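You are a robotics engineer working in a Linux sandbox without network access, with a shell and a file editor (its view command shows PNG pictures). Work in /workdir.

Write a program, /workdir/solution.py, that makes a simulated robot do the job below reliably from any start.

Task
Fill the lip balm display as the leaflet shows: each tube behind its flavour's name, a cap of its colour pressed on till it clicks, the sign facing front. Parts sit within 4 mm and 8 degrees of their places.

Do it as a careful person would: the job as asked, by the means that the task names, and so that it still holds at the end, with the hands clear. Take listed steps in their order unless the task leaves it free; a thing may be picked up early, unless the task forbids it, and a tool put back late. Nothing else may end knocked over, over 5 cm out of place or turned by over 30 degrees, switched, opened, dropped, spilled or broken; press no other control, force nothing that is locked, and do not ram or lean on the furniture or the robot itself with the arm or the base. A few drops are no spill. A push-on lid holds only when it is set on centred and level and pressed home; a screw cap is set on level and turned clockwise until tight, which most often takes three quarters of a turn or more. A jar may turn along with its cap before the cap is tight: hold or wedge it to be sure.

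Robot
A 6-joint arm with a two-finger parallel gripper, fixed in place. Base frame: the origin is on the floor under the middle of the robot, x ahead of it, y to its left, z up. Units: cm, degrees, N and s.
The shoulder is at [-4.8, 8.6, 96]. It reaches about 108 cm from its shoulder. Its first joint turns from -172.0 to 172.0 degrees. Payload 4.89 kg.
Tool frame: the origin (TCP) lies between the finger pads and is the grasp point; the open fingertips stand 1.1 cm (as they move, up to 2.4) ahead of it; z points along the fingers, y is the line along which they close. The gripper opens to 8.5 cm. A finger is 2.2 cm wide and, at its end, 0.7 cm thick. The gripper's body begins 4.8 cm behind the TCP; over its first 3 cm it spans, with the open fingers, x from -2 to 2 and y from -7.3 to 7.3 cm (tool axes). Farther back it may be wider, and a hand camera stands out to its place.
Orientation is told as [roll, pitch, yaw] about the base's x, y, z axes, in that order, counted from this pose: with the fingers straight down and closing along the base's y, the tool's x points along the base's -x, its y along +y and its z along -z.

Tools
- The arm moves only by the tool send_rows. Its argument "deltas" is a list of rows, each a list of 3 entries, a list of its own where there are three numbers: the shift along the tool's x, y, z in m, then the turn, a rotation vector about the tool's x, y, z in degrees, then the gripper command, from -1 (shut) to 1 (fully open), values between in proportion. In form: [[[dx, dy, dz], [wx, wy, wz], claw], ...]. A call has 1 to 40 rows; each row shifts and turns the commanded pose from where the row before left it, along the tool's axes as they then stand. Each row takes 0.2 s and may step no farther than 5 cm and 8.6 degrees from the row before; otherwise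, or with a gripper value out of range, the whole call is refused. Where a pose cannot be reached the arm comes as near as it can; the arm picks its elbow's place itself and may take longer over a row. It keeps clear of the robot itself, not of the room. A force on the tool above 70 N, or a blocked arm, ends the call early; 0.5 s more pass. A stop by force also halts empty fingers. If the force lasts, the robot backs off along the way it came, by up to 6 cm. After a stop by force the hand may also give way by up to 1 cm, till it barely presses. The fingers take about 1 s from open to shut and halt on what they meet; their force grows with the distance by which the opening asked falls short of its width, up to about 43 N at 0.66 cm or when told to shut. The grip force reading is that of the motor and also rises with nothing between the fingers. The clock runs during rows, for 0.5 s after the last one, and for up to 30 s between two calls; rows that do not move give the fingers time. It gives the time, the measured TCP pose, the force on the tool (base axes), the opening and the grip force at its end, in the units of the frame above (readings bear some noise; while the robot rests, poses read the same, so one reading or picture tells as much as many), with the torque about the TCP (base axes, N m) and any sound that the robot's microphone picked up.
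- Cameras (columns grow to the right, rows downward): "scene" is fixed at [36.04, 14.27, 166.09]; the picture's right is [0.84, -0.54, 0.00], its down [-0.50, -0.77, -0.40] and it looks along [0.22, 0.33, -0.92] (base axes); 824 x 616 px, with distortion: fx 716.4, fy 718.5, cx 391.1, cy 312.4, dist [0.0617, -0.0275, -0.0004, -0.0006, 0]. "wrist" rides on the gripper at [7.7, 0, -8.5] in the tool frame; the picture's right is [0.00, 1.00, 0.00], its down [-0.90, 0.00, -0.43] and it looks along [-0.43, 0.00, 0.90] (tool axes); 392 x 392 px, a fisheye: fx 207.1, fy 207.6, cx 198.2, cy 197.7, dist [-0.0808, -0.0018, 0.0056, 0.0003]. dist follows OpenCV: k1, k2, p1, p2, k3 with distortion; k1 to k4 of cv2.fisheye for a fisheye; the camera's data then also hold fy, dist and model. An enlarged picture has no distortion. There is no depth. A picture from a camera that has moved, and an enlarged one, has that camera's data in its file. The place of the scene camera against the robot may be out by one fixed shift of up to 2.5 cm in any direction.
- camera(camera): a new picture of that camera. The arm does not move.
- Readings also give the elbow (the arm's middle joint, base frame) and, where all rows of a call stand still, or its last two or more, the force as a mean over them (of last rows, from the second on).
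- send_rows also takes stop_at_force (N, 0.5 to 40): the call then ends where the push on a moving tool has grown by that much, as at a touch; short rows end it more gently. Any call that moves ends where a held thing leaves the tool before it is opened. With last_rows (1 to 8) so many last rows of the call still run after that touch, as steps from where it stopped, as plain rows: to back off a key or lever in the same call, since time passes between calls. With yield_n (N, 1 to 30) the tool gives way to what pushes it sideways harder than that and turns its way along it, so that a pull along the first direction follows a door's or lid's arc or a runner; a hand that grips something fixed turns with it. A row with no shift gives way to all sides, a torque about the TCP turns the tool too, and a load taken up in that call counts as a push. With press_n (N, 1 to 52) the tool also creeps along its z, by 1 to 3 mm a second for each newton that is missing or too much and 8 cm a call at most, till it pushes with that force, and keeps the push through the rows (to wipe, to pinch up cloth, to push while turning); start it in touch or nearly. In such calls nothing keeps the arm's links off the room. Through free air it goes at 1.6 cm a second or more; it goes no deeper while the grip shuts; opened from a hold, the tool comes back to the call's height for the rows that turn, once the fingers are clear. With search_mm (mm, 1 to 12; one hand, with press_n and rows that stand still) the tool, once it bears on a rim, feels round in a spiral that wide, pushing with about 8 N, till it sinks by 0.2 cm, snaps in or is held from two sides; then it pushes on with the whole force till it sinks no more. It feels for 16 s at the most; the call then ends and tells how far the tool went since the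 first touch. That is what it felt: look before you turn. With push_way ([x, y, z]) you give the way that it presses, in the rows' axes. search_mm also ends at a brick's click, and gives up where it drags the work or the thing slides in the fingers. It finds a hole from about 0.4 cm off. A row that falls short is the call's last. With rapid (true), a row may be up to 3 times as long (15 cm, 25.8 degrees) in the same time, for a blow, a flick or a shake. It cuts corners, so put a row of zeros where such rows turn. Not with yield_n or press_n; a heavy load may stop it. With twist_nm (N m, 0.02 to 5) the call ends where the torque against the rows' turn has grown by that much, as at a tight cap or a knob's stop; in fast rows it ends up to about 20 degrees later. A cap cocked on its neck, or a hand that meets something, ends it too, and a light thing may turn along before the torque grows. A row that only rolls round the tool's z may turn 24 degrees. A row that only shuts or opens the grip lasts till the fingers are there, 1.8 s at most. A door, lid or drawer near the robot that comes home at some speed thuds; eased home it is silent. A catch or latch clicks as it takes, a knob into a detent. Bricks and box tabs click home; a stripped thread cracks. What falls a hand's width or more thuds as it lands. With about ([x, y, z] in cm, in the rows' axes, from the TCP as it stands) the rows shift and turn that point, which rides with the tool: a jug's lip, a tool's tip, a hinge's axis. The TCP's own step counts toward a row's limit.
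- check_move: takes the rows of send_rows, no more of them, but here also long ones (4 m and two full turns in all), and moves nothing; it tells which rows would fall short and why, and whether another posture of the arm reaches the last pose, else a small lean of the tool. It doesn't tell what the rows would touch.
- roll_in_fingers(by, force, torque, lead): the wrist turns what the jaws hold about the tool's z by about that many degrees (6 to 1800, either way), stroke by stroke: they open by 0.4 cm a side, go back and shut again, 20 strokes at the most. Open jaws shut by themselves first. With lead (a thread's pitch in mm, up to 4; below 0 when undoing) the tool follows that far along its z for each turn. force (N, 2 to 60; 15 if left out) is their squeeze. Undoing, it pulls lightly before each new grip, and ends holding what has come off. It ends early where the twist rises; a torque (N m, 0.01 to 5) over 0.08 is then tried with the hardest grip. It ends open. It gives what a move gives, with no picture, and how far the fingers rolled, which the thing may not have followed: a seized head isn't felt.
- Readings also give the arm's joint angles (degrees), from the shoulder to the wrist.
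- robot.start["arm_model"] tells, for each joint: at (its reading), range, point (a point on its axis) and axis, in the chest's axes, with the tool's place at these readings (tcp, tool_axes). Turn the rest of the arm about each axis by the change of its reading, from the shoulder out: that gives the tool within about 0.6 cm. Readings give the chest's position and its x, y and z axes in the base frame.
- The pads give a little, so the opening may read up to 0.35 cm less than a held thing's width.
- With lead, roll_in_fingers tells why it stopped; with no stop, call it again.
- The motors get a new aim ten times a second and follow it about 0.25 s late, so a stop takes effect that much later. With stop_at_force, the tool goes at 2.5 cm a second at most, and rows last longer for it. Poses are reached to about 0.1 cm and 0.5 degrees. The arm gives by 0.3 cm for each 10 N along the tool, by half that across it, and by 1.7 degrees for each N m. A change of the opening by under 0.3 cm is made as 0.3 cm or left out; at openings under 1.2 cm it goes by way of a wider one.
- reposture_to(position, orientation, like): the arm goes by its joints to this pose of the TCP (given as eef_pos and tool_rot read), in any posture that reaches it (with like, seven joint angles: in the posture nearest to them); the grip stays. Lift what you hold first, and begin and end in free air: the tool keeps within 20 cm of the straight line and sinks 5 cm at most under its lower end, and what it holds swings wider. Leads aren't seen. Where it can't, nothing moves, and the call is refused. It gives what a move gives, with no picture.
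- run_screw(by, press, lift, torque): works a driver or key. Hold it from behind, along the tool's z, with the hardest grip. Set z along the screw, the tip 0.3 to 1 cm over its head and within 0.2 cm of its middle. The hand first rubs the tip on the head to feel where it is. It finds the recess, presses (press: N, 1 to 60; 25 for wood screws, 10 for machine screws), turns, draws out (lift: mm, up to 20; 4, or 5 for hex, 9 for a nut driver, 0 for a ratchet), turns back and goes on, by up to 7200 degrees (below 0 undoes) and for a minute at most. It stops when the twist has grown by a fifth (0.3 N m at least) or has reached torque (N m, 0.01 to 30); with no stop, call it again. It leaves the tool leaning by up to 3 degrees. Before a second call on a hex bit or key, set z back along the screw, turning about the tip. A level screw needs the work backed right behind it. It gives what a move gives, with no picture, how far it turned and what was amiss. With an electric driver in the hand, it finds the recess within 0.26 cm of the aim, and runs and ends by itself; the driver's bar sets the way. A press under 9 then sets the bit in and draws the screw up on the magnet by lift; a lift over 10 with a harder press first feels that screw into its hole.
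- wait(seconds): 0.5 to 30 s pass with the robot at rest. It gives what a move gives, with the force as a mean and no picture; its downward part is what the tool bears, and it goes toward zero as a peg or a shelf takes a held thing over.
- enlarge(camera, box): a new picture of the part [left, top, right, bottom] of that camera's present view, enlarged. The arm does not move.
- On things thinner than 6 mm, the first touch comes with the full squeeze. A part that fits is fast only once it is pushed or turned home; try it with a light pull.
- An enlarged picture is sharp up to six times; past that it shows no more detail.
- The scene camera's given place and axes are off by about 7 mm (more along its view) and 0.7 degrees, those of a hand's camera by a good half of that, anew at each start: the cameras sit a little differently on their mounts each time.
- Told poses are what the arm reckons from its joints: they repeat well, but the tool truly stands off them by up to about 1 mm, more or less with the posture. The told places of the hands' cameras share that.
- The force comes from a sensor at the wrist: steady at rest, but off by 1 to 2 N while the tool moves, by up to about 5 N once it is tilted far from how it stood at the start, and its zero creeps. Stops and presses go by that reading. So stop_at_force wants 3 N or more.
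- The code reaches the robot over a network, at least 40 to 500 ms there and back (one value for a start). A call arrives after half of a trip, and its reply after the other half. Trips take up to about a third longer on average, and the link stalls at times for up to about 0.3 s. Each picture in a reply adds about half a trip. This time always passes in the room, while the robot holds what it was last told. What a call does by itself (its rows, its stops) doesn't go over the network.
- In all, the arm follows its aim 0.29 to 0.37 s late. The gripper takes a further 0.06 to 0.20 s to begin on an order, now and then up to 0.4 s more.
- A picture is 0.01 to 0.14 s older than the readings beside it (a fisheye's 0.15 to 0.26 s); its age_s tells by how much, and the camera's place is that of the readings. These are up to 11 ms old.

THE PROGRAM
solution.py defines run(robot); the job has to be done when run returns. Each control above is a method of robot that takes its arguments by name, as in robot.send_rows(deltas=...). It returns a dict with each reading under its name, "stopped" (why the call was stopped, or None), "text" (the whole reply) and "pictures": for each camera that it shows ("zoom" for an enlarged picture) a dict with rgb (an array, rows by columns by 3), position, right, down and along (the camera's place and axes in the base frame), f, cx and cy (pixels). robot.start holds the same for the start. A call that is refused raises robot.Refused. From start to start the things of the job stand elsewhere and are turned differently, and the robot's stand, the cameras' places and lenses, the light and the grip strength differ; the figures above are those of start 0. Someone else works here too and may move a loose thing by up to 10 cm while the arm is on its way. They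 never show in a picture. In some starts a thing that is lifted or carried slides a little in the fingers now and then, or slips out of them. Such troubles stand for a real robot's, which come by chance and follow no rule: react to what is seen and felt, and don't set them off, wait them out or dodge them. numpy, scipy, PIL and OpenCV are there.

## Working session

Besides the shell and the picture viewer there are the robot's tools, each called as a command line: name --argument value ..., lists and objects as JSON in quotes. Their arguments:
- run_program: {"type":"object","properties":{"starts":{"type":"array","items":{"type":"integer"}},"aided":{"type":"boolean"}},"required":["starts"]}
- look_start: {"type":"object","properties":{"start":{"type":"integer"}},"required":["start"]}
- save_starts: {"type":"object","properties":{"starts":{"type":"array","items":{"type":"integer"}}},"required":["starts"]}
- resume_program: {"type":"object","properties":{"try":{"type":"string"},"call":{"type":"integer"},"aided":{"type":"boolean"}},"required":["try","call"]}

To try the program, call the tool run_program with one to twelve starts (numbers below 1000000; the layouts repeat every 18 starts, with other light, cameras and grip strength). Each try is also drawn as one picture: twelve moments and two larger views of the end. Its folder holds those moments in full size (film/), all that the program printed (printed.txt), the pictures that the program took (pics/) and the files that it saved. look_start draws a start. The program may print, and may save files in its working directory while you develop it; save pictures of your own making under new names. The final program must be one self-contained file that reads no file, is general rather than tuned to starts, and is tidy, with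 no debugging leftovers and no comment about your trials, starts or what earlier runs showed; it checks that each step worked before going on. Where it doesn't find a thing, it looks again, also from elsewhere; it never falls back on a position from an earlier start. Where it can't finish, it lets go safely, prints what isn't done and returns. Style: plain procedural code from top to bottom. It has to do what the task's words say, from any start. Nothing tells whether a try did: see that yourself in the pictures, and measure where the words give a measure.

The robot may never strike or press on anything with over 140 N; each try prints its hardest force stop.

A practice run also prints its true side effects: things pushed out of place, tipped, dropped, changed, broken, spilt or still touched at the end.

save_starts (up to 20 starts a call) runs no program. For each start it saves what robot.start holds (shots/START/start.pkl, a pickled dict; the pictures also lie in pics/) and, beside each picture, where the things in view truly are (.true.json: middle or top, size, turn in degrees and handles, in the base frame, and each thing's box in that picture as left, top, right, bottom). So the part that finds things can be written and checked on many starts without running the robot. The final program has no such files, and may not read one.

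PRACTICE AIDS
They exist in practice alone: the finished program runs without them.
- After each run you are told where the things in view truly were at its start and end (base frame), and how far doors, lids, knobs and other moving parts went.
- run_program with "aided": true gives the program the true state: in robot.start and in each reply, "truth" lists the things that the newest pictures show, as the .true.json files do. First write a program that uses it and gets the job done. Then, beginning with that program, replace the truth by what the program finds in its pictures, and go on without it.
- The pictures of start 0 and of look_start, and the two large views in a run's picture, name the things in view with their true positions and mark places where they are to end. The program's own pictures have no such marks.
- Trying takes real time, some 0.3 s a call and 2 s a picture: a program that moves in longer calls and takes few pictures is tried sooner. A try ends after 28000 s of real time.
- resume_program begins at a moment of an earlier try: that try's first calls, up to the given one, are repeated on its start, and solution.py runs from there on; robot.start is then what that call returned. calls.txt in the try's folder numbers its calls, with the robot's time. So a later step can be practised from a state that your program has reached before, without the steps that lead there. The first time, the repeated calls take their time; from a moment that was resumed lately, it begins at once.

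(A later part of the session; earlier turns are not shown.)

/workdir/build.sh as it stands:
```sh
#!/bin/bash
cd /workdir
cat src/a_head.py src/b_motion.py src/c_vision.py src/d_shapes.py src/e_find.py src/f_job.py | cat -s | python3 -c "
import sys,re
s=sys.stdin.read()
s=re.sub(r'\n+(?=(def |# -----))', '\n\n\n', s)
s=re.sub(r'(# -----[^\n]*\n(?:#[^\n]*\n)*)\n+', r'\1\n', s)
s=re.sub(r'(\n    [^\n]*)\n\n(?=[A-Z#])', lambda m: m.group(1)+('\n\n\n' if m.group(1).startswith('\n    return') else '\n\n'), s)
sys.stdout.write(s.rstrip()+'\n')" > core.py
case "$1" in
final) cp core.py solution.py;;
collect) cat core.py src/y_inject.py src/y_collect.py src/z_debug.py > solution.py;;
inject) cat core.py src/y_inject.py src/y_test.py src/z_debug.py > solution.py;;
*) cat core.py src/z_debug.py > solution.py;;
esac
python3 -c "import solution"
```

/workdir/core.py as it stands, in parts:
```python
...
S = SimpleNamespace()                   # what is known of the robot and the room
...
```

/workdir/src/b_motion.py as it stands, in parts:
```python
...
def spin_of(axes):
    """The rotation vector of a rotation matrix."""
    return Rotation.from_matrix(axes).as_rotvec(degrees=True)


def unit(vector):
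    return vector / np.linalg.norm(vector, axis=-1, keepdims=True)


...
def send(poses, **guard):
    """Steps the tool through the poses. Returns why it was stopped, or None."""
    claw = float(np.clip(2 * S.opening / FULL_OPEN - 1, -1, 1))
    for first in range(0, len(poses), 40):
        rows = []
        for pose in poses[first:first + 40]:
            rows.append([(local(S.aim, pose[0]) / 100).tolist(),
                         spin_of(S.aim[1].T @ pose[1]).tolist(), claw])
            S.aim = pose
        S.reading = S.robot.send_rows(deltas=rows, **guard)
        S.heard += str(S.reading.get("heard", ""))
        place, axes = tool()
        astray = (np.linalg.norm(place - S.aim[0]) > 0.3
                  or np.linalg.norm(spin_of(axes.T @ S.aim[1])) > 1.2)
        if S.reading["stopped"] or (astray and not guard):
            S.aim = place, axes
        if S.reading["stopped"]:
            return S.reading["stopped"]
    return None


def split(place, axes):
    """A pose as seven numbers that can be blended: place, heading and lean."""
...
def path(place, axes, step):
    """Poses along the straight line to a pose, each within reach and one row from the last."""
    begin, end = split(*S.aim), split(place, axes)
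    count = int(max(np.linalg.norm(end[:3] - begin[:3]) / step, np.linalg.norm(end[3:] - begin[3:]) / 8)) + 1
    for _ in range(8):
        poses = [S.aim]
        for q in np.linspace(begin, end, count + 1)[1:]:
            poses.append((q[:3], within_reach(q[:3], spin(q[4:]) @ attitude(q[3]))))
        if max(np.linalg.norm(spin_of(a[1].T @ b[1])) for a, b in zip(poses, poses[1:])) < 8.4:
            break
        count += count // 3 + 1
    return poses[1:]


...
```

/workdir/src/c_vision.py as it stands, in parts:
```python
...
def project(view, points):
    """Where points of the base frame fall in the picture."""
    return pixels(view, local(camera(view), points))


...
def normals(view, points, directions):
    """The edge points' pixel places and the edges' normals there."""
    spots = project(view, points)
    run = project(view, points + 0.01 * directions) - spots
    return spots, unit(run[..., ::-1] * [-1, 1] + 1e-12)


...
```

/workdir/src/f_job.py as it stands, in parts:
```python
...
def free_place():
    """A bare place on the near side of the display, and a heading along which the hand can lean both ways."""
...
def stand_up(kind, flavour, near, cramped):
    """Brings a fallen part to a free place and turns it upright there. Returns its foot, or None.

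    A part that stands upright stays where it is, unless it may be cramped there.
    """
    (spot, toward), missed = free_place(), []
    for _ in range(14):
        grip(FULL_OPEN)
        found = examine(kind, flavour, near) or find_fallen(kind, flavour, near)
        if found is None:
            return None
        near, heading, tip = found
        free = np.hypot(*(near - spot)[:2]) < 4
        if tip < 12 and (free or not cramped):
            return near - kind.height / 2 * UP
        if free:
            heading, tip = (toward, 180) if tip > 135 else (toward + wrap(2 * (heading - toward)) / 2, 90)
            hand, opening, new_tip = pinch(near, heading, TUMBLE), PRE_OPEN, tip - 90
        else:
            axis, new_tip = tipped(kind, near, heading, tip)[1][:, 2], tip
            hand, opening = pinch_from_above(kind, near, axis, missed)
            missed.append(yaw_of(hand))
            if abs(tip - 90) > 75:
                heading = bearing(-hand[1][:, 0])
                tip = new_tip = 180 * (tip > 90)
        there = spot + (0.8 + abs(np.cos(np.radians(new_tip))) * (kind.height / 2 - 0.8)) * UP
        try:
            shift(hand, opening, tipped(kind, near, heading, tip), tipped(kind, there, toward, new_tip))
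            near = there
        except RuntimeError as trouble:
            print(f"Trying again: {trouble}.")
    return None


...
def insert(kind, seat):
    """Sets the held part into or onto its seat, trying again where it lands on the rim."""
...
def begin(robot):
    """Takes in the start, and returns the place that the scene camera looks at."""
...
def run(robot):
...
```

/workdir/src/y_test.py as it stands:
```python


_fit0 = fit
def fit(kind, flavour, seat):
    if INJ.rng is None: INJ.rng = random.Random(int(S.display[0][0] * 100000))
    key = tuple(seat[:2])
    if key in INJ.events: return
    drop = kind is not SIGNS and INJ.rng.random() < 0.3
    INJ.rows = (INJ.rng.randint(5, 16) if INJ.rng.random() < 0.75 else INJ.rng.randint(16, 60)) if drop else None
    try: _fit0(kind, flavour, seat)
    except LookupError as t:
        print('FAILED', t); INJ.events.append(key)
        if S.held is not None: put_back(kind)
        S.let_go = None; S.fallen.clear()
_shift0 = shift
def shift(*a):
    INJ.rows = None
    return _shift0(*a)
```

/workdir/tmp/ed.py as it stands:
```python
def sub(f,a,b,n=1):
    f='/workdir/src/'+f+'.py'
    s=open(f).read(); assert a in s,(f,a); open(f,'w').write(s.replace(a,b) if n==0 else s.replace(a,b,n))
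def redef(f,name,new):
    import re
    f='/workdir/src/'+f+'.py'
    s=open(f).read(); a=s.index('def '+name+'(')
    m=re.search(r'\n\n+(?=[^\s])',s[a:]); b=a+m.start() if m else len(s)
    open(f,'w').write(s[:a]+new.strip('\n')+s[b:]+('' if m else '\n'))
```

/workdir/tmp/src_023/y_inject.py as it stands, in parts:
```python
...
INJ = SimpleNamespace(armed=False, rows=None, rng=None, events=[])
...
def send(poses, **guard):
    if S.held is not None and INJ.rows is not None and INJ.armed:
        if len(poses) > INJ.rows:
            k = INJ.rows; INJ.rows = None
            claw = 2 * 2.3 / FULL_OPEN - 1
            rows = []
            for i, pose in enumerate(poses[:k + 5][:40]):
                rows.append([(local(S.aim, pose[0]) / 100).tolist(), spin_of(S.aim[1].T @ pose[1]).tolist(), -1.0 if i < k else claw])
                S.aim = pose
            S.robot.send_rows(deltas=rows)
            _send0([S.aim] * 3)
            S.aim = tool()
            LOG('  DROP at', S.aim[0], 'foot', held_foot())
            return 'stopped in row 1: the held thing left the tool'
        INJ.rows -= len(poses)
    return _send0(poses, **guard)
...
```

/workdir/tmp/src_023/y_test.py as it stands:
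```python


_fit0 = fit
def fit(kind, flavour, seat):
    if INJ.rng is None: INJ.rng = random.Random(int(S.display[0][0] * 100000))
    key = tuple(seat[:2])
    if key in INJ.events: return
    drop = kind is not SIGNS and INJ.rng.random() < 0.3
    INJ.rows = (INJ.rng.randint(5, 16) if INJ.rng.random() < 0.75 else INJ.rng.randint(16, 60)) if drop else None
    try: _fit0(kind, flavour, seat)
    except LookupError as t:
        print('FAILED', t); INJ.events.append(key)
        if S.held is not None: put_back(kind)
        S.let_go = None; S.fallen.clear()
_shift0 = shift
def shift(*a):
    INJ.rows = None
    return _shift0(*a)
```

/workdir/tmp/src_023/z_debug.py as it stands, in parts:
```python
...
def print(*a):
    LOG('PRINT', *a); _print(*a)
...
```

```bash
cd /workdir && python3 - <<'E'
import sys; sys.path.insert(0,'tmp')
from ed import *
sub('b_motion','''        astray = (np.linalg.norm(place - S.aim[0]) > 0.3
                  or np.linalg.norm(spin_of(axes.T @ S.aim[1])) > 1.2)
        if S.reading["stopped"] or (astray and not guard):''','''        short = np.linalg.norm(place - S.aim[0]) > 0.3 or np.linalg.norm(spin_of(axes.T @ S.aim[1])) > 1.2
        if S.reading["stopped"] or (short and not guard):''')
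sub('b_motion','''    begin, end = split(*S.aim), split(place, axes)
    count = int(max(np.linalg.norm(end[:3] - begin[:3]) / step, np.linalg.norm(end[3:] - begin[3:]) / 8)) + 1''','''    start, end = split(*S.aim), split(place, axes)
    count = int(max(np.linalg.norm(end[:3] - start[:3]) / step, np.linalg.norm(end[3:] - start[3:]) / 8)) + 1''')
sub('b_motion','np.linspace(begin, end, count + 1)','np.linspace(start, end, count + 1)')
redef('c_vision','line','''
def line(start, end, face, other, smooth=0, gap=0.5):
    """A straight edge between two faces."""
    count = max(3, int(np.linalg.norm(np.subtract(end, start)) / gap))
    places = np.linspace(start, end, 2 * count + 1)[1::2]
    rest = np.r_[unit(np.subtract(end, start, dtype=float)), face, other, smooth]
    return np.c_[places, np.tile(rest, (count, 1))]
''')
sub('c_vision','''    run = project(view, points + 0.01 * directions) - spots
    return spots, unit(run[..., ::-1]''','''    along = project(view, points + 0.01 * directions) - spots
    return spots, unit(along[..., ::-1]''')
E
grep -n "missed" runs/020_start116/log.txt | head -3;  grep -n "missed" runs/020_start116/log.txt | head -1 | cut -d: -f1 | xargs -I{} awk 'NR>={}-8 && NR<={}+22' runs/020_start116/log.txt | cut -c1-230
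```

```text
117:432 PRINT Trying again: the fingers missed a fallen part.
122:477 PRINT Trying again: the fingers missed a fallen part.
127:519 PRINT Trying again: the fingers missed a fallen part.
352   settle [0.05, 0.02, 0.03] [0.12, 0.07, -0.08] stretch 59.74
359   sink 3.0 5 False z 82.63 foot  F [-2.3, 1.8, 0.3] open 2.64 
381   sink 3.5 4 True z 78.45 foot [64.35, 27.31, 76.27] F [0.9, 0.3, 0.5] open 1.48 
387   shifted [65.36, 44.69, 82.56] 2.65 to [64.29, 27.37, 74.76] [0.83, -0.56, 0.01]
402   fallen like 0.46
402   #97 examine [66.86, 25.64, 74.79] -> ([66.88, 25.04, 75.38], -33, 93) [('mint lip balm', [66.9, 25.0, 75.4], 97, 16.0)]
421   settle [0.0, 0.05, -0.02] [0.0, 0.24, -0.26] stretch 71.18
426   sink 3.0 5 True z 78.5 foot  F [2.6, 0.2, 1.4] open 2.8 
432 PRINT Trying again: the fingers missed a fallen part.
445   fallen like 0.52
445   #100 examine [66.88, 25.04, 75.38] -> ([66.89, 25.05, 75.2], -33, 95) [('mint lip balm', [66.9, 25.0, 75.4], 97, 16.0), ('green cap', [66.8, 23.1, 75.3], 0, -78.0)]
466   settle [0.08, -0.01, -0.01] [-0.05, 0.15, 0.06] stretch 71.3
471   sink 3.0 5 True z 78.52 foot  F [3.4, -0.5, 1.4] open 2.76 
477 PRINT Trying again: the fingers missed a fallen part.
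490   fallen like 0.49
490   #103 examine [66.89, 25.05, 75.2] -> ([66.9, 25.03, 75.33], -33, 94) [('mint lip balm', [66.9, 25.0, 75.4], 97, 16.0), ('green cap', [66.8, 23.1, 75.3], 0, -78.0)]
509   settle [0.02, 0.03, -0.05] [0.11, -0.19, -0.09] stretch 71.26
514   sink 3.0 5 True z 78.51 foot  F [2.1, -0.6, 1.2] open 2.8 
519 PRINT Trying again: the fingers missed a fallen part.
533   fallen like 0.54
533   #106 examine [66.9, 25.03, 75.33] -> ([66.88, 25.05, 75.28], -33, 95) [('mint lip balm', [66.9, 25.0, 75.4], 97, 16.0), ('green cap', [66.8, 23.1, 75.3], 0, -78.0)]
552   settle [-0.02, 0.03, 0.07] [-0.11, 0.07, 0.16] stretch 71.28
556   sink 3.0 5 True z 78.53 foot  F [2.5, -1.2, 0.9] open 2.84 
562 PRINT Trying again: the fingers missed a fallen part.
575   fallen like 0.52
575   #109 examine [66.88, 25.05, 75.28] -> ([66.88, 25.06, 75.26], -33, 95) [('mint lip balm', [66.9, 25.0, 75.4], 97, 16.0), ('green cap', [66.9, 23.1, 75.3], 0, -78.0)]
594   settle [-0.04, 0.08, -0.02] [0.05, 0.08, 0.03] stretch 71.27
599   sink 3.0 5 True z 78.54 foot  F [1.9, -0.4, 1.4] open 2.84 
605 PRINT Trying again: the fingers missed a fallen part.
618   fallen like 0.52
618   #112 examine [66.88, 25.06, 75.26] -> ([66.91, 25.06, 75.26], -32, 96) [('mint lip balm', [66.9, 25.0, 75.4], 97, 16.0), ('green cap', [66.9, 23.1, 75.3], 0, -78.0)]
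```

```bash
cd /workdir && grep -n -E "plan|missed|sink 3.0|examine|shifted" runs/020_start19/log.txt | sed -n 1,44p | cut -c1-175 | sed 's/examine \[[^]]*\]//' | tail -32
```

```text
165:669   #85  -> ([48.09, 45.16, 74.74], 61, 1) [('pink cap', [48.2, 45.2, 74.9], 0, 7.0)]
250:961   #116  -> None []
252:978   #122  -> None []
254:993   #125  -> ([71.07, 44.22, 74.89], 20, 91) [('honey lip balm', [71.2, 44.3, 74.8], 90, 110.0)]
255:993   plan [1.03, 1.18, 2.02] head -100 z [-0.06, -0.34, -0.94] open 7.25 clear 1.13
257:1020   sink 3.0 5 True z 77.82 foot  F [-2.0, 0.1, 1.7] open 7.32 
258:1027 PRINT Trying again: the fingers missed a fallen part.
260:1041   #128  -> ([71.24, 43.77, 74.75], 20, 88) [('honey lip balm', [71.3, 43.8, 74.8], 90, 110.0)]
261:1041   plan [-1.05, -0.39, 1.97] head 20 z [-0.32, -0.12, -0.94] open 2.65 clear 0.0
264:1066   #131  -> ([71.3, 43.81, 74.72], 20, 91) [('honey lip balm', [71.3, 43.8, 74.8], 90, 110.0)]
265:1066   plan [0.0, 0.0, 1.8] head -70 z [0.0, 0.0, -1.0] open 7.35 clear -0.05
268:1096   #134  -> ([71.26, 43.78, 74.8], 20, 91) [('honey lip balm', [71.3, 43.8, 74.8], 90, 110.0)]
269:1096   plan [0.0, 0.0, 1.8] head -10 z [0.0, 0.0, -1.0] open 4.16 clear -0.04
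272:1123   #137  -> ([71.23, 43.77, 74.89], 20, 91) [('honey lip balm', [71.3, 43.8, 74.8], 90, 110.0)]
273:1123   plan [0.48, 0.56, 2.03] head 50 z [-0.22, -0.26, -0.94] open 4.16 clear 0.0
275:1144   sink 3.0 5 True z 79.64 foot  F [-0.5, 0.0, -0.2] open 4.12 
276:1150 PRINT Trying again: the fingers missed a fallen part.
278:1161   #140  -> ([71.28, 43.74, 74.7], 20, 91) [('honey lip balm', [71.3, 43.8, 74.8], 90, 110.0)]
279:1161   plan [-1.06, -0.38, 2.07] head 20 z [-0.32, -0.12, -0.94] open 2.65 clear 0.0
282:1189   #143  -> ([71.25, 43.77, 74.83], 20, 91) [('honey lip balm', [71.3, 43.8, 74.8], 90, 110.0)]
283:1189   plan [1.03, 1.17, 2.02] head -100 z [-0.06, -0.34, -0.94] open 7.25 clear 0.72
285:1217   sink 3.0 5 True z 77.84 foot  F [-1.1, -0.5, 2.0] open 7.32 
286:1224 PRINT Trying again: the fingers missed a fallen part.
288:1238   #146  -> ([71.45, 43.17, 74.83], 19, 91) [('honey lip balm', [71.6, 43.2, 74.8], 90, 109.0)]
289:1238   plan [-0.28, 0.83, 2.03] head -71 z [0.11, -0.32, -0.94] open 7.36 clear 0.0
291:1259   sink 3.0 5 True z 79.71 foot  F [-0.8, 0.7, 2.0] open 7.45 
292:1265 PRINT Trying again: the fingers missed a fallen part.
294:1278   #149  -> ([71.53, 43.17, 74.64], 19, 91) [('honey lip balm', [71.6, 43.2, 74.8], 90, 109.0)]
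295:1278   plan [0.88, 0.3, 1.78] head -41 z [0.0, 0.0, -1.0] open 7.25 clear -0.21
298:1306   #152  -> ([71.46, 43.18, 74.76], 19, 91) [('honey lip balm', [71.6, 43.2, 74.8], 90, 109.0)]
299:1306   plan [0.49, 0.55, 2.03] head 49 z [-0.23, -0.26, -0.94] open 4.16 clear 0.0
301:1329   sink 3.0 5 True z 78.48 foot  F [-1.1, -0.3, 1.5] open 4.16 
```

```bash
cd /workdir && python3 - <<'E'
import sys; sys.path.insert(0,'tmp')
from ed import *
sub('f_job','''    (spot, toward), missed = free_place(), []
''','''    spot, missed = None, []
''')
sub('f_job','''        near, heading, tip = found
        free = np.hypot(*(near - spot)[:2]) < 4
''','''        near, heading, tip = found
        if spot is None:
            spot, toward = free_place()
        free = np.hypot(*(near - spot)[:2]) < 4
''')
sub('f_job','''            near = there
        except RuntimeError as trouble:
            print(f"Trying again: {trouble}.")
''','''            near = there
        except RuntimeError as trouble:
            print(f"Trying again: {trouble}.")
            spot = None if free else spot
''')
sub('y_inject',"if S.held is not None and INJ.rows is not None and INJ.armed:","if S.held is not None and INJ.rows is not None and INJ.armed and 'stop_at_force' not in guard:")
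sub('y_test',"INJ.rng.random() < 0.3","INJ.rng.random() < 0.22")
sub('y_test',"INJ.rng.randint(5, 16) if INJ.rng.random() < 0.75 else INJ.rng.randint(16, 60)","INJ.rng.randint(4, 18)")
E
./build.sh inject
```

```text
(no output)
```

run_program --starts '[27,28,29,30]' --aided true

```text
start 27: the program ran to its end; ended at 1779 s after 938 calls; force stops 0; side effects: none; picture: runs/024_start27/film.png
truly, at the start (base frame, cm): lip balm display middle [65.8, 46.5, 78.2], turned -80.0 degrees; mint lip balm middle [49.0, 65.6, 77.6], turned -91.0 degrees; mint lip balm middle [44.2, 61.1, 77.6], turned -41.0 degrees; mint lip balm middle [53.7, 70.1, 77.6], turned 9.0 degrees; rose lip balm middle [44.5, 70.3, 77.6], turned -91.0 degrees; rose lip balm middle [48.8, 61.0, 77.6], turned -41.0 degrees; rose lip balm middle [53.6, 65.5, 77.6], turned 9.0 degrees; honey lip balm middle [44.4, 65.7, 77.6], turned -91.0 degrees; honey lip balm middle [49.1, 70.2, 77.6], turned -41.0 degrees; honey lip balm middle [53.4, 60.9, 77.6], turned 9.0 degrees; display sign middle [70.7, 21.2, 78.0], turned -87.0 degrees; green cap middle [44.5, 22.8, 75.3], turned -104.0 degrees; green cap middle [50.5, 29.8, 75.3], turned -104.0 degrees; green cap middle [53.5, 24.8, 75.3], turned -104.0 degrees; pink cap middle [45.5, 26.8, 75.3], turned -104.0 degrees; pink cap middle [54.6, 28.8, 75.3], turned -104.0 degrees
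truly, at the end (base frame, cm): lip balm display middle [65.8, 46.5, 78.2], turned -80.0 degrees; mint lip balm middle [63.6, 51.2, 79.7], turned -121.0 degrees; mint lip balm middle [67.9, 51.9, 80.9], turned -70.0 degrees; mint lip balm middle [59.2, 50.4, 78.5], turned -21.0 degrees; rose lip balm middle [64.4, 46.2, 79.7], turned -121.0 degrees; rose lip balm middle [68.7, 47.0, 80.9], turned -71.0 degrees; rose lip balm middle [60.0, 45.5, 78.5], turned -21.0 degrees; honey lip balm middle [69.6, 42.1, 80.9], turned -121.0 degrees; honey lip balm middle [65.3, 41.3, 79.7], turned -71.0 degrees; honey lip balm middle [56.2, 54.3, 74.8], turned -90.0 degrees; display sign middle [72.4, 47.6, 84.4], turned -80.0 degrees; green cap middle [67.9, 51.9, 83.6], turned -118.0 degrees; green cap middle [59.2, 50.4, 81.2], turned -136.0 degrees; green cap middle [63.6, 51.2, 82.4], turned -14.0 degrees; pink cap middle [68.7, 47.0, 83.6], turned -118.0 degrees; pink cap middle [60.0, 45.5, 81.2], turned -88.0 degrees
Trying again: stopped in row 1: the held thing left the tool.
FAILED no honey tube was found
Trying again: stopped in row 1: the held thing left the tool.
real 873 cpu 208

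start 28: the program ran to its end; ended at 1266 s after 678 calls; force stops 0; side effects: balm rose cap on the floor; picture: runs/024_start28/film.png
truly, at the start (base frame, cm): lip balm display middle [64.8, 48.5, 78.2], turned -81.0 degrees; mint lip balm middle [49.4, 68.8, 77.6], turned -91.0 degrees; mint lip balm middle [44.7, 64.3, 77.6], turned -41.0 degrees; mint lip balm middle [54.0, 73.4, 77.6], turned 9.0 degrees; rose lip balm middle [44.8, 73.5, 77.6], turned -91.0 degrees; rose lip balm middle [49.3, 64.2, 77.6], turned -41.0 degrees; rose lip balm middle [54.0, 68.8, 77.6], turned 9.0 degrees; honey lip balm middle [44.8, 68.9, 77.6], turned -91.0 degrees; honey lip balm middle [49.4, 73.4, 77.6], turned -41.0 degrees; honey lip balm middle [53.9, 64.2, 77.6], turned 9.0 degrees; display sign middle [70.2, 26.8, 78.0], turned -107.0 degrees; green cap middle [48.0, 23.3, 75.3], turned -94.0 degrees; green cap middle [52.8, 31.3, 75.3], turned -94.0 degrees; green cap middle [56.6, 26.8, 75.3], turned -94.0 degrees; pink cap middle [48.3, 27.4, 75.3], turned -94.0 degrees; pink cap middle [56.9, 30.9, 75.3], turned -94.0 degrees
truly, at the end (base frame, cm): lip balm display middle [64.8, 48.5, 78.2], turned -81.0 degrees; mint lip balm middle [62.6, 53.2, 79.7], turned -120.0 degrees; mint lip balm middle [66.9, 54.0, 80.9], turned -70.0 degrees; mint lip balm middle [54.0, 73.4, 77.6], turned 9.0 degrees; rose lip balm middle [63.4, 48.3, 79.7], turned -121.0 degrees; rose lip balm middle [67.7, 49.0, 80.9], turned -55.0 degrees; rose lip balm middle [54.0, 68.8, 77.6], turned 9.0 degrees; honey lip balm middle [68.6, 44.1, 80.9], turned 52.0 degrees; honey lip balm middle [49.4, 73.4, 77.6], turned -41.0 degrees; honey lip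 balm middle [64.1, 43.4, 79.7], turned -21.0 degrees; display sign middle [71.3, 49.6, 84.4], turned -81.0 degrees; green cap middle [66.9, 54.0, 83.6], turned -124.0 degrees; green cap middle [62.6, 53.2, 82.4], turned -37.0 degrees; green cap middle [56.6, 26.8, 75.3], turned -94.0 degrees; pink cap middle [67.7, 49.0, 83.6], turned -130.0 degrees; pink cap middle [56.9, 30.9, 75.3], turned -94.0 degrees
Trying again: stopped in row 1: the held thing left the tool.
Trying again: stopped in row 1: the held thing left the tool.
Trying again: stopped in row 1: the held thing left the tool.
Trying again: stopped in row 1: the held thing left the tool.
Trying again: stopped in row 1: the held thing left the tool.
Trying again: stopped in row 1: the held thing left the tool.
Stopped: row 39 steps farther than a row can; nothing moved. Not done: rose cap at [ 0.  -1.5], honey cap at [ 5.  -1.5], mint tube at [-5.  -5.9], rose tube at [ 0.  -5.9], honey tube at [ 5.  -5.9], mint cap at [-5.  -5.9], rose cap at [ 0.  -5.9], honey cap at [ 5.  -5.9]
real 541 cpu 84

start 29: the program ran to its end; ended at 1755 s after 945 calls; force stops 0; side effects: none; picture: runs/024_start29/film.png
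truly, at the start (base frame, cm): lip balm display middle [65.1, 45.6, 78.2], turned -92.0 degrees; mint lip balm middle [55.9, 64.9, 77.6], turned -81.0 degrees; mint lip balm middle [52.1, 59.6, 77.6], turned -31.0 degrees; mint lip balm middle [59.8, 70.1, 77.6], turned 19.0 degrees; rose lip balm middle [50.7, 68.7, 77.6], turned -81.0 degrees; rose lip balm middle [56.6, 60.3, 77.6], turned -31.0 degrees; rose lip balm middle [60.5, 65.5, 77.6], turned 19.0 degrees; honey lip balm middle [51.4, 64.2, 77.6], turned -81.0 degrees; honey lip balm middle [55.2, 69.4, 77.6], turned -31.0 degrees; honey lip balm middle [61.2, 61.0, 77.6], turned 19.0 degrees; display sign middle [67.0, 26.0, 78.0], turned -73.0 degrees; green cap middle [46.6, 23.6, 75.3], turned -106.0 degrees; green cap middle [52.9, 30.4, 75.3], turned -106.0 degrees; green cap middle [55.7, 25.3, 75.3], turned -106.0 degrees; pink cap middle [47.8, 27.6, 75.3], turned -106.0 degrees; pink cap middle [56.9, 29.3, 75.3], turned -106.0 degrees
truly, at the end (base frame, cm): lip balm display middle [65.1, 45.6, 78.2], turned -92.0 degrees; mint lip balm middle [63.8, 50.7, 79.7], turned -127.0 degrees; mint lip balm middle [68.2, 50.5, 80.9], turned -91.0 degrees; mint lip balm middle [59.3, 50.9, 78.5], turned -40.0 degrees; rose lip balm middle [63.6, 45.7, 79.7], turned 129.0 degrees; rose lip balm middle [68.0, 45.6, 80.9], turned -91.0 degrees; rose lip balm middle [59.2, 45.9, 78.5], turned -24.0 degrees; honey lip balm middle [67.8, 40.5, 80.9], turned -141.0 degrees; honey lip balm middle [59.0, 40.8, 78.5], turned -77.0 degrees; honey lip balm middle [63.4, 40.7, 79.7], turned -42.0 degrees; display sign middle [71.6, 45.4, 84.4], turned -92.0 degrees; green cap middle [68.2, 50.5, 83.6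], turned -136.0 degrees; green cap middle [59.3, 50.9, 81.2], turned -87.0 degrees; green cap middle [63.8, 50.7, 82.4], turned -106.0 degrees; pink cap middle [68.0, 45.6, 83.6], turned 88.0 degrees; pink cap middle [59.2, 45.9, 81.2], turned -87.0 degrees
Trying again: stopped in row 1: the held thing left the tool.
Trying again: the rose cap is no longer where it was.
Trying again: stopped in row 1: the held thing left the tool.
Trying again: stopped in row 1: the held thing left the tool.
real 807 cpu 147

start 30: the program ran to its end; ended at 1346 s after 718 calls; force stops 0; side effects: none; picture: runs/024_start30/film.png
truly, at the start (base frame, cm): lip balm display middle [62.0, 44.2, 78.2], turned -88.0 degrees; mint lip balm middle [56.9, 61.5, 77.6], turned -91.0 degrees; mint lip balm middle [52.2, 57.0, 77.6], turned -41.0 degrees; mint lip balm middle [61.6, 66.0, 77.6], turned 9.0 degrees; rose lip balm middle [52.4, 66.2, 77.6], turned -91.0 degrees; rose lip balm middle [56.8, 56.9, 77.6], turned -41.0 degrees; rose lip balm middle [61.5, 61.4, 77.6], turned 9.0 degrees; honey lip balm middle [52.3, 61.6, 77.6], turned -91.0 degrees; honey lip balm middle [57.0, 66.1, 77.6], turned -41.0 degrees; honey lip balm middle [61.4, 56.8, 77.6], turned 9.0 degrees; display sign middle [67.4, 25.7, 78.0], turned -93.0 degrees; green cap middle [42.3, 22.5, 75.3], turned -92.0 degrees; green cap middle [46.7, 30.6, 75.3], turned -92.0 degrees; green cap middle [50.7, 26.3, 75.3], turned -92.0 degrees; pink cap middle [42.5, 26.6, 75.3], turned -92.0 degrees; pink cap middle [50.9, 30.5, 75.3], turned -92.0 degrees
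truly, at the end (base frame, cm): lip balm display middle [62.0, 44.2, 78.2], turned -88.0 degrees; mint lip balm middle [60.3, 49.2, 79.7], turned -138.0 degrees; mint lip balm middle [64.8, 49.4, 80.9], turned -85.0 degrees; mint lip balm middle [56.0, 49.1, 78.5], turned -38.0 degrees; rose lip balm middle [60.5, 44.2, 79.7], turned -138.0 degrees; rose lip balm middle [64.9, 44.4, 80.9], turned -87.0 degrees; rose lip balm middle [56.1, 44.1, 78.5], turned -13.0 degrees; honey lip balm middle [65.1, 39.4, 80.9], turned -137.0 degrees; honey lip balm middle [56.3, 39.0, 78.5], turned -87.0 degrees; honey lip balm middle [60.7, 39.2, 79.7], turned -52.0 degrees; display sign middle [68.6, 44.5, 84.4], turned -88.0 degrees; green cap middle [64.8, 49.4, 83.6], turned 111.0 degrees; green cap middle [60.3, 49.2, 82.4], turned -108.0 degrees; green cap middle [56.0, 49.1, 81.2], turned -108.0 degrees; pink cap middle [64.9, 44.4, 83.6], turned -48.0 degrees; pink cap middle [56.1, 44.1, 81.2], turned -65.0 degrees
Trying again: stopped in row 1: the held thing left the tool.
Trying again: the mint cap is no longer where it was.
Trying again: stopped in row 1: the held thing left the tool.
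Trying again: stopped in row 1: the held thing left the tool.
real 595 cpu 75
```

```bash
cd /workdir && tail -14 runs/024_start28/log.txt | cut -c1-220; tail -5 runs/024_start28/calls.txt; python3 tmp/rec.py 024 | cut -c1-150 | head -90
```

```text
1162   took [56.27, 22.72, 74.35] head 39.46 tilt 0 open 1.6 41.7
1168   DROP at [63.33, 48.23, 91.76] foot [63.34, 48.23, 89.02]
1168   !!send stopped in row 1: the held thing left the tool None [63.33, 48.23, 91.76] 0.0
1168 PRINT Trying again: stopped in row 1: the held thing left the tool.
1175   #133 capped False
1175   secure False 
1186   #136 examine [63.33, 48.23, 76.92] -> None [('lip balm display', [64.8, 48.5, 78.2], 0, -81.0)]
1202   #142 examine [53.83, 67.98, 77.32] -> None [('rose lip balm', [54.0, 68.8, 77.6], 0, 9.0)]
1219   #148 examine [56.99, 46.55, 75.32] -> None []
1234   fallen like 0.49
1234   #154 examine [67.15, 97.32, 75.32] -> ([68.77, 96.78, 74.77], 143, 37) []
1240   #155 free [44.87, 45.11, 73.9] 66.26
1240   plan [-0.84, -1.13, 2.03] head 53 z [0.2, 0.27, -0.94] open 3.42 clear 12.98
1262 PRINT Stopped: row 39 steps farther than a row can; nothing moved. Not done: rose cap at [ 0.  -1.5], honey cap at [ 5.  -1.5], mint tube at [-5.  -5.9], rose tube at [ 0.  -5.9], honey tube at [ 5.  -5.9], mint cap
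673 1253.1 s send_rows
674 1261.8 s send_rows
675 1263.3 s send_rows
676 1265.8 s send_rows
677 1265.9 s enlarge
##### 024_start27
th-2 [65.2, 41.18, 89.3]
th-2 569   !!send stopped in row 1: the held thing left the tool 
    (3x none) #97 None [('honey',[56.2,54.3,74.8],90,-91.0)]
    (4x none) STOOD None
   OK
     FAILED no honey tube was found
cm-6 [59.26, 50.24, 89.37]
cm-6 1376   !!send stopped in row 1: the held thing left the tool
     #241 ([57.0,50.01,78.11],-162,95) [('mint',[59.2,50.5,78.5],0,-21.0)]
     plan [-0.83,-0.27,2.03] head 18 z [0.32,0.11,-0.94] open 2.65 clear 0.42
     shift [45.31,45.65,74.9] [0.39,0.92,-0.08]
     #245 ([45.85,46.62,74.62],-115,88) [('green cap',[45.7,46.7,74.8],90,156.0)]
     shift [45.66,46.48,74.02] [0.0,0.0,1.0]
     #248 ([45.67,46.12,74.91],-100,180) [('green cap',[45.5,46.2,74.9],180,88.0)]
     shift [45.31,45.65,74.82] [0.39,0.92,0.0]
     #251 ([45.66,46.09,74.66],-113,90) [('green cap',[45.6,46.2,74.8],90,157.0)]
     #254 ([45.7,46.2,74.72],66,2) [('green cap',[45.5,46.3,74.9],0,-136.0)]
     STOOD [45.7,46.2,73.82]
   OK
##### 024_start28
tr3 [67.67, 49.01, 83.03]
tr3 170   !!send stopped in row 1: the held thing left the tool 
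   OK
th3 [68.48, 44.04, 89.21]
th3 205   !!send stopped in row 1: the held thing left the tool 
     #44 ([63.45,47.0,79.33],116,91) []
     plan [-1.13,2.34,2.0] head 116 z [0.15,-0.31,-0.94] open 2.65 clear 0.27
     shift [43.65,42.34,74.78] [0.4,0.92,-0.02]
     #48 ([44.84,44.96,74.68],68,90) [('honey',[44.9,44.9,74.7],90,158.0)]
     shift [44.9,45.17,73.88] [0.0,0.0,1.0]
     #51 ([44.76,45.11,77.11],-168,0) [('honey',[44.8,45.1,77.1],0,81.0)]
     STOOD [44.76,45.11,74.01]
   OK
cr3 [67.7, 48.99, 87.18]
cr3 517   !!send stopped in row 1: the held thing left the tool 
     #71 capped True
     pressed snap
   OK
ch3 [68.54, 44.0, 89.29]
ch3 573   !!send stopped in row 1: the held thing left the tool 
    (1x none) #84 ([66.28,29.74,74.75],135,1) []
     STOOD [66.28,29.74,73.85]
   OK
cm-2 [61.05, 50.01, 89.25]
cm-2 854   !!send stopped in row 1: the held thing left the tool 
    (1x none) #116 ([54.16,53.93,74.9],44,180) [('green cap',[54.2,53.9,74.9],180,-38.0)]
     plan [-0.52,-0.13,1.8] head 14 z [0.0,0.0,-1.0] open 2.66 clear 0.74
     shift [44.87,45.17,75.74] [0.0,0.0,-1.0]
     #120 ([44.76,45.3,74.88],180,180) [('green cap',[44.8,45.3,74.9],180,13.0)]
     shift [44.5,44.34,74.74] [0.4,0.92,0.0]
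     #123 ([44.77,45.12,74.68],-114,90) [('green cap',[44.8,45.1,74.8],90,-23.0)]
     shift [44.87,45.17,73.94] [0.0,0.0,1.0]
     #126 ([44.66,45.03,74.7],101,0) [('green cap',[44.7,45.0,74.9],0,-38.0)]
     STOOD [44.66,45.03,73.8]
   OK
cr-2 [63.34, 48.23, 89.02]
cr-2 1168   !!send stopped in row 1: the held thing left the tool
    (3x none) #154 ([68.77,96.78,74.77],143,37) []
     plan [-0.84,-1.13,2.03] head 53 z [0.2,0.27,-0.94] open 3.42 clear 12.98
     Stopped: row 39 steps farther than a row can; nothing moved. Not done: rose cap at [ 0.  -1.5],honey cap at [ 5.  -1.5],
##### 024_start29
cr3 [67.94, 45.47, 89.24]
cr3 326   !!send stopped in row 1: the held thing left the tool 
    (1x none) #64 ([55.19,38.03,74.84],-151,89) [('pink cap',[55.2,38.1,74.8],90,-61.0)]
     plan [-1.24,-0.68,2.03] head 29 z [0.3,0.16,-0.94] open 2.65 clear 0.73
     shift [44.94,47.8,74.81] [-0.16,0.99,0.02]
     #68 ([44.81,48.63,74.77],-80,88) [('pink cap',[44.8,48.7,74.8],90,-171.0)]
     shift [44.79,48.69,74.02] [0.0,0.0,1.0]
     #71 ([44.85,48.57,74.78],51,2) [('pink cap',[44.9,48.6,74.9],0,118.0)]
     STOOD [44.85,48.57,73.88]
     !the rose cap is no longer where it was.
    (1x none) #81 ([52.51,42.74,74.89],119,3) [('pink cap',[52.5,42.8,74.9],0,118.0)]
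     STOOD [52.51,42.74,73.99]
   OK
tm-2 [63.72, 50.67, 89.34]
tm-2 678   !!send stopped in row 1: the held thing left the tool 
    (11x none) #144 ([59.35,58.63,79.18],-89,0) [('mint',[59.3,58.7,79.1],0,-82.0)]
     STOOD [59.35,58.63,76.08]
   OK
tr-2 [63.46, 45.68, 82.06]
tr-2 975   !!send stopped in row 1: the held thing left the tool 
    (1x none) #167 ([57.59,52.01,78.23],21,90) [('rose',[57.6,52.1,78.1],89,111.0)]
     plan [-2.56,-0.97,2.04] head 21 z [0.32,0.12,-0.94] open 2.65 clear 0.7
     shift [45.35,45.69,74.78] [-0.16,0.99,-0.0]
     #171 ([44.87,48.82,74.79],99,90) [('rose',[44.9,48.9,74.7],90,-171.0)]
     shift [44.87,48.76,73.96] [0.0,0.0,1.0]
     #174 ([44.82,48.6,77.31],53,0) [('rose',[44.9,48.7,77.1],0,172.0)]
     STOOD [44.82,48.6,74.21]
   OK
```

```bash
cd /workdir && ls && cat build.sh && wc -l src/* && cat src/a_head.py src/b_motion.py
```

```text
build.sh
core.py
pics
runs
shots
solution.py
src
start0
tmp
#!/bin/bash
cd /workdir
cat src/a_head.py src/b_motion.py src/c_vision.py src/d_shapes.py src/e_find.py src/f_job.py | cat -s | python3 -c "
import sys,re
s=sys.stdin.read()
s=re.sub(r'\n+(?=(def |# -----))', '\n\n\n', s)
s=re.sub(r'(# -----[^\n]*\n(?:#[^\n]*\n)*)\n+', r'\1\n', s)
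s=re.sub(r'(\n    [^\n]*)\n\n(?=[A-Z#])', lambda m: m.group(1)+('\n\n\n' if m.group(1).startswith('\n    return') else '\n\n'), s)
sys.stdout.write(s.rstrip()+'\n')" > core.py
case "$1" in
final) cp core.py solution.py;;
collect) cat core.py src/y_inject.py src/y_collect.py src/z_debug.py > solution.py;;
inject) cat core.py src/y_inject.py src/y_test.py src/z_debug.py > solution.py;;
*) cat core.py src/z_debug.py > solution.py;;
esac
python3 -c "import solution"
   31 src/a_head.py
  196 src/b_motion.py
  234 src/c_vision.py
   52 src/collect0.py
   44 src/d_shapes.py
  122 src/e_find.py
  726 src/f_job.py
   61 src/y_collect.py
   28 src/y_inject.py
   18 src/y_test.py
   74 src/z_debug.py
 1586 total
"""Fill the lip balm display: the sign first, then row by row the tubes and their caps.

Lengths are in cm and angles in degrees. A pose is a pair (place, axes) in the base frame.
"""
import functools
import itertools
from types import SimpleNamespace

import cv2
import numpy as np
from scipy import ndimage
from scipy.spatial.transform import Rotation

# The arm and the hand.
SHOULDER = np.array([6.0, 0.0, 0.0])    # from the chest
SIDE_STEP, WRIST_LINK, HAND_LINK = 13.4, 10.0, 24.2
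STRETCH = 80.8                          # the most that is asked from shoulder to wrist
ROLL = 165.0                            # the most that is asked of the last joint
FULL_OPEN = 8.5
FINGERTIP = 2.35                        # ahead of the TCP
LENS = np.array([7.7, 0.0, -8.5])       # the wrist camera in the tool frame
PRE_OPEN = 2.8                          # the opening that goes round a part
TALLEST = 15.3                          # what is carried stays this high above the table
TILTS = (0, 5, 10, 15, 20, 25, 30)      # of the fingers against a standing part
SIDES = (0, 70, -70)                    # turns of the hand, for seeing past the fingers
TUMBLE = -50.0                          # their tilt before a fallen part gets a quarter turn
DOWN = np.diag([-1.0, 1.0, -1.0])
UP = np.array([0.0, 0.0, 1.0])

S = SimpleNamespace()                   # what is known of the robot and the room


# ---------------------------------------------------------------- geometry

def spin(vector):
    """The rotation matrix for a rotation vector."""
    return Rotation.from_rotvec(vector, degrees=True).as_matrix()


def spin_of(axes):
    """The rotation vector of a rotation matrix."""
    return Rotation.from_matrix(axes).as_rotvec(degrees=True)


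def unit(vector):
    return vector / np.linalg.norm(vector, axis=-1, keepdims=True)


def wrap(angle):
    return (angle + 180.0) % 360.0 - 180.0


def bearing(vector):
    return np.degrees(np.arctan2(vector[1], vector[0]))


def yaw_of(pose):
    return bearing(pose[1][:, 0])


def level(angle):
    """The level unit vector of a bearing."""
    return spin(angle * UP)[:, 0]


def at_height(place, height):
    return np.array([place[0], place[1], height])


def world(pose, points):
    return pose[0] + np.asarray(points, float) @ pose[1].T


def local(pose, points):
    return (points - pose[0]) @ pose[1]


def attitude(heading, tilt=0.0):
    """Tool axes: the camera looks along the heading, and the fingers lean that way by tilt."""
    return spin(heading * UP) @ spin([0, -tilt, 0]) @ DOWN


# ---------------------------------------------------------------- the arm

def posture(place, axes):
    """The arm's stretch, its first joint and its last joint for a pose of the tool."""
    wrist = place - HAND_LINK * axes[:, 2] - S.shoulder
    first = bearing(wrist) - np.degrees(np.arcsin(min(1.0, SIDE_STEP / np.hypot(*wrist[:2]))))
    side = level(first + 90)
    link = unit(np.cross(axes[:, 2], side))
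    last = bearing(-link @ axes * [1, -1, 1])
    return np.linalg.norm(wrist - WRIST_LINK * link - SIDE_STEP * side), first, last


def outward(place):
    """The bearing of the arm when the tool stands upright at a place."""
    return posture(place, DOWN)[1]


def within_reach(place, axes):
    """The axes, leaned outward as far as it takes to reach the place."""
    for _ in range(120):
        stretch, first, _ = posture(place, axes)
        if stretch <= STRETCH:
            break
        axes = spin(0.5 * level(first - 90)) @ axes
    return axes


def tool():
    """The measured pose of the tool."""
    turn = Rotation.from_euler("xyz", S.reading["tool_rot"], degrees=True).as_matrix()
    return np.array(S.reading["eef_pos"], float), turn @ DOWN


def send(poses, **guard):
    """Steps the tool through the poses. Returns why it was stopped, or None."""
    claw = float(np.clip(2 * S.opening / FULL_OPEN - 1, -1, 1))
    for first in range(0, len(poses), 40):
        rows = []
        for pose in poses[first:first + 40]:
            rows.append([(local(S.aim, pose[0]) / 100).tolist(),
                         spin_of(S.aim[1].T @ pose[1]).tolist(), claw])
            S.aim = pose
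        S.reading = S.robot.send_rows(deltas=rows, **guard)
        S.heard += str(S.reading.get("heard", ""))
        place, axes = tool()
        short = np.linalg.norm(place - S.aim[0]) > 0.3 or np.linalg.norm(spin_of(axes.T @ S.aim[1])) > 1.2
        if S.reading["stopped"] or (short and not guard):
            S.aim = place, axes
        if S.reading["stopped"]:
            return S.reading["stopped"]
    return None


def split(place, axes):
    """A pose as seven numbers that can be blended: place, heading and lean."""
    lean = np.cross(-UP, axes[:, 2])
    lean = lean * np.degrees(np.arccos(np.clip(-axes[2, 2], -1, 1))) / max(np.linalg.norm(lean), 1e-9)
    middle = outward(place)
    heading = middle + wrap(bearing(-(spin(-lean) @ axes)[:, 0]) - middle)
    return np.r_[place, heading, lean]


def path(place, axes, step):
    """Poses along the straight line to a pose, each within reach and one row from the last."""
    start, end = split(*S.aim), split(place, axes)
    count = int(max(np.linalg.norm(end[:3] - start[:3]) / step, np.linalg.norm(end[3:] - start[3:]) / 8)) + 1
    for _ in range(8):
        poses = [S.aim]
        for q in np.linspace(start, end, count + 1)[1:]:
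            poses.append((q[:3], within_reach(q[:3], spin(q[4:]) @ attitude(q[3]))))
        if max(np.linalg.norm(spin_of(a[1].T @ b[1])) for a, b in zip(poses, poses[1:])) < 8.4:
            break
        count += count // 3 + 1
    return poses[1:]


def move(place, axes=None, step=4.0, **guard):
    """Goes straight to a pose and comes to rest. Returns why it was stopped, or None."""
    poses = path(np.asarray(place, float), S.aim[1] if axes is None else axes, step)
    return send(poses + poses[-1:] * (0 if guard else 2), **guard)


def grip(opening):
    """Sets the fingers and returns the opening that they reach."""
    S.opening = opening
    send([S.aim] * 4)
    return S.reading["opening"]


def go(place, axes=None, step=4.0):
    """A move through free air."""
    stopped = move(place, axes, step)
    if stopped:
        raise RuntimeError(stopped)


def rise():
    """Straight up, until the fingers and what they hold are above everything on the table."""
    safe = S.table + TALLEST + (FINGERTIP if S.held is None else max(FINGERTIP, S.held[0][2]))
    if S.aim[0][2] < safe - 0.2:
        go(at_height(S.aim[0], safe))
    return safe


def travel(place, axes):
    """Up and across, to a pose or to the safe height above it."""
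    go(at_height(place, max(rise(), place[2])), axes)


def lower(place, axes):
    """Down to a pose, stopping at anything that is in the way."""
    stopped = move(place, axes, stop_at_force=8)
    if stopped:
        raise RuntimeError(stopped)
    go(place, axes)


def hover(place, axes):
    """Up, across and down to a pose."""
    travel(place, axes)
    lower(place, axes)


def settle(place, axes, ahead, tolerance):
    """Brings the point that far ahead of the TCP exactly over its aim.

    Tiny steps aren't followed, so each correction swings out first.
    """
    for attempt in range(10):
        stopped = send(path(place + 0.35, spin([0.9, 0.9, 0.9]) @ axes, 4.0) + [(place, axes)] * 3)
        if stopped:
            raise RuntimeError(stopped)
        S.aim = tool()
        miss = world(S.aim, ahead * UP) - world((place, axes), ahead * UP)
        if np.hypot(*miss[:2]) < tolerance + 0.003 * attempt and np.linalg.norm(spin_of(S.aim[1].T @ axes)) < 0.45:
            break


def sink(depth, force, step=0.1):
    """Straight down until the push has grown by force. Returns whether it has."""
    stopped = move(S.aim[0] - depth * UP, step=step, stop_at_force=force)
    if stopped and "force" not in stopped:
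        raise RuntimeError(stopped)
    return bool(stopped)
```

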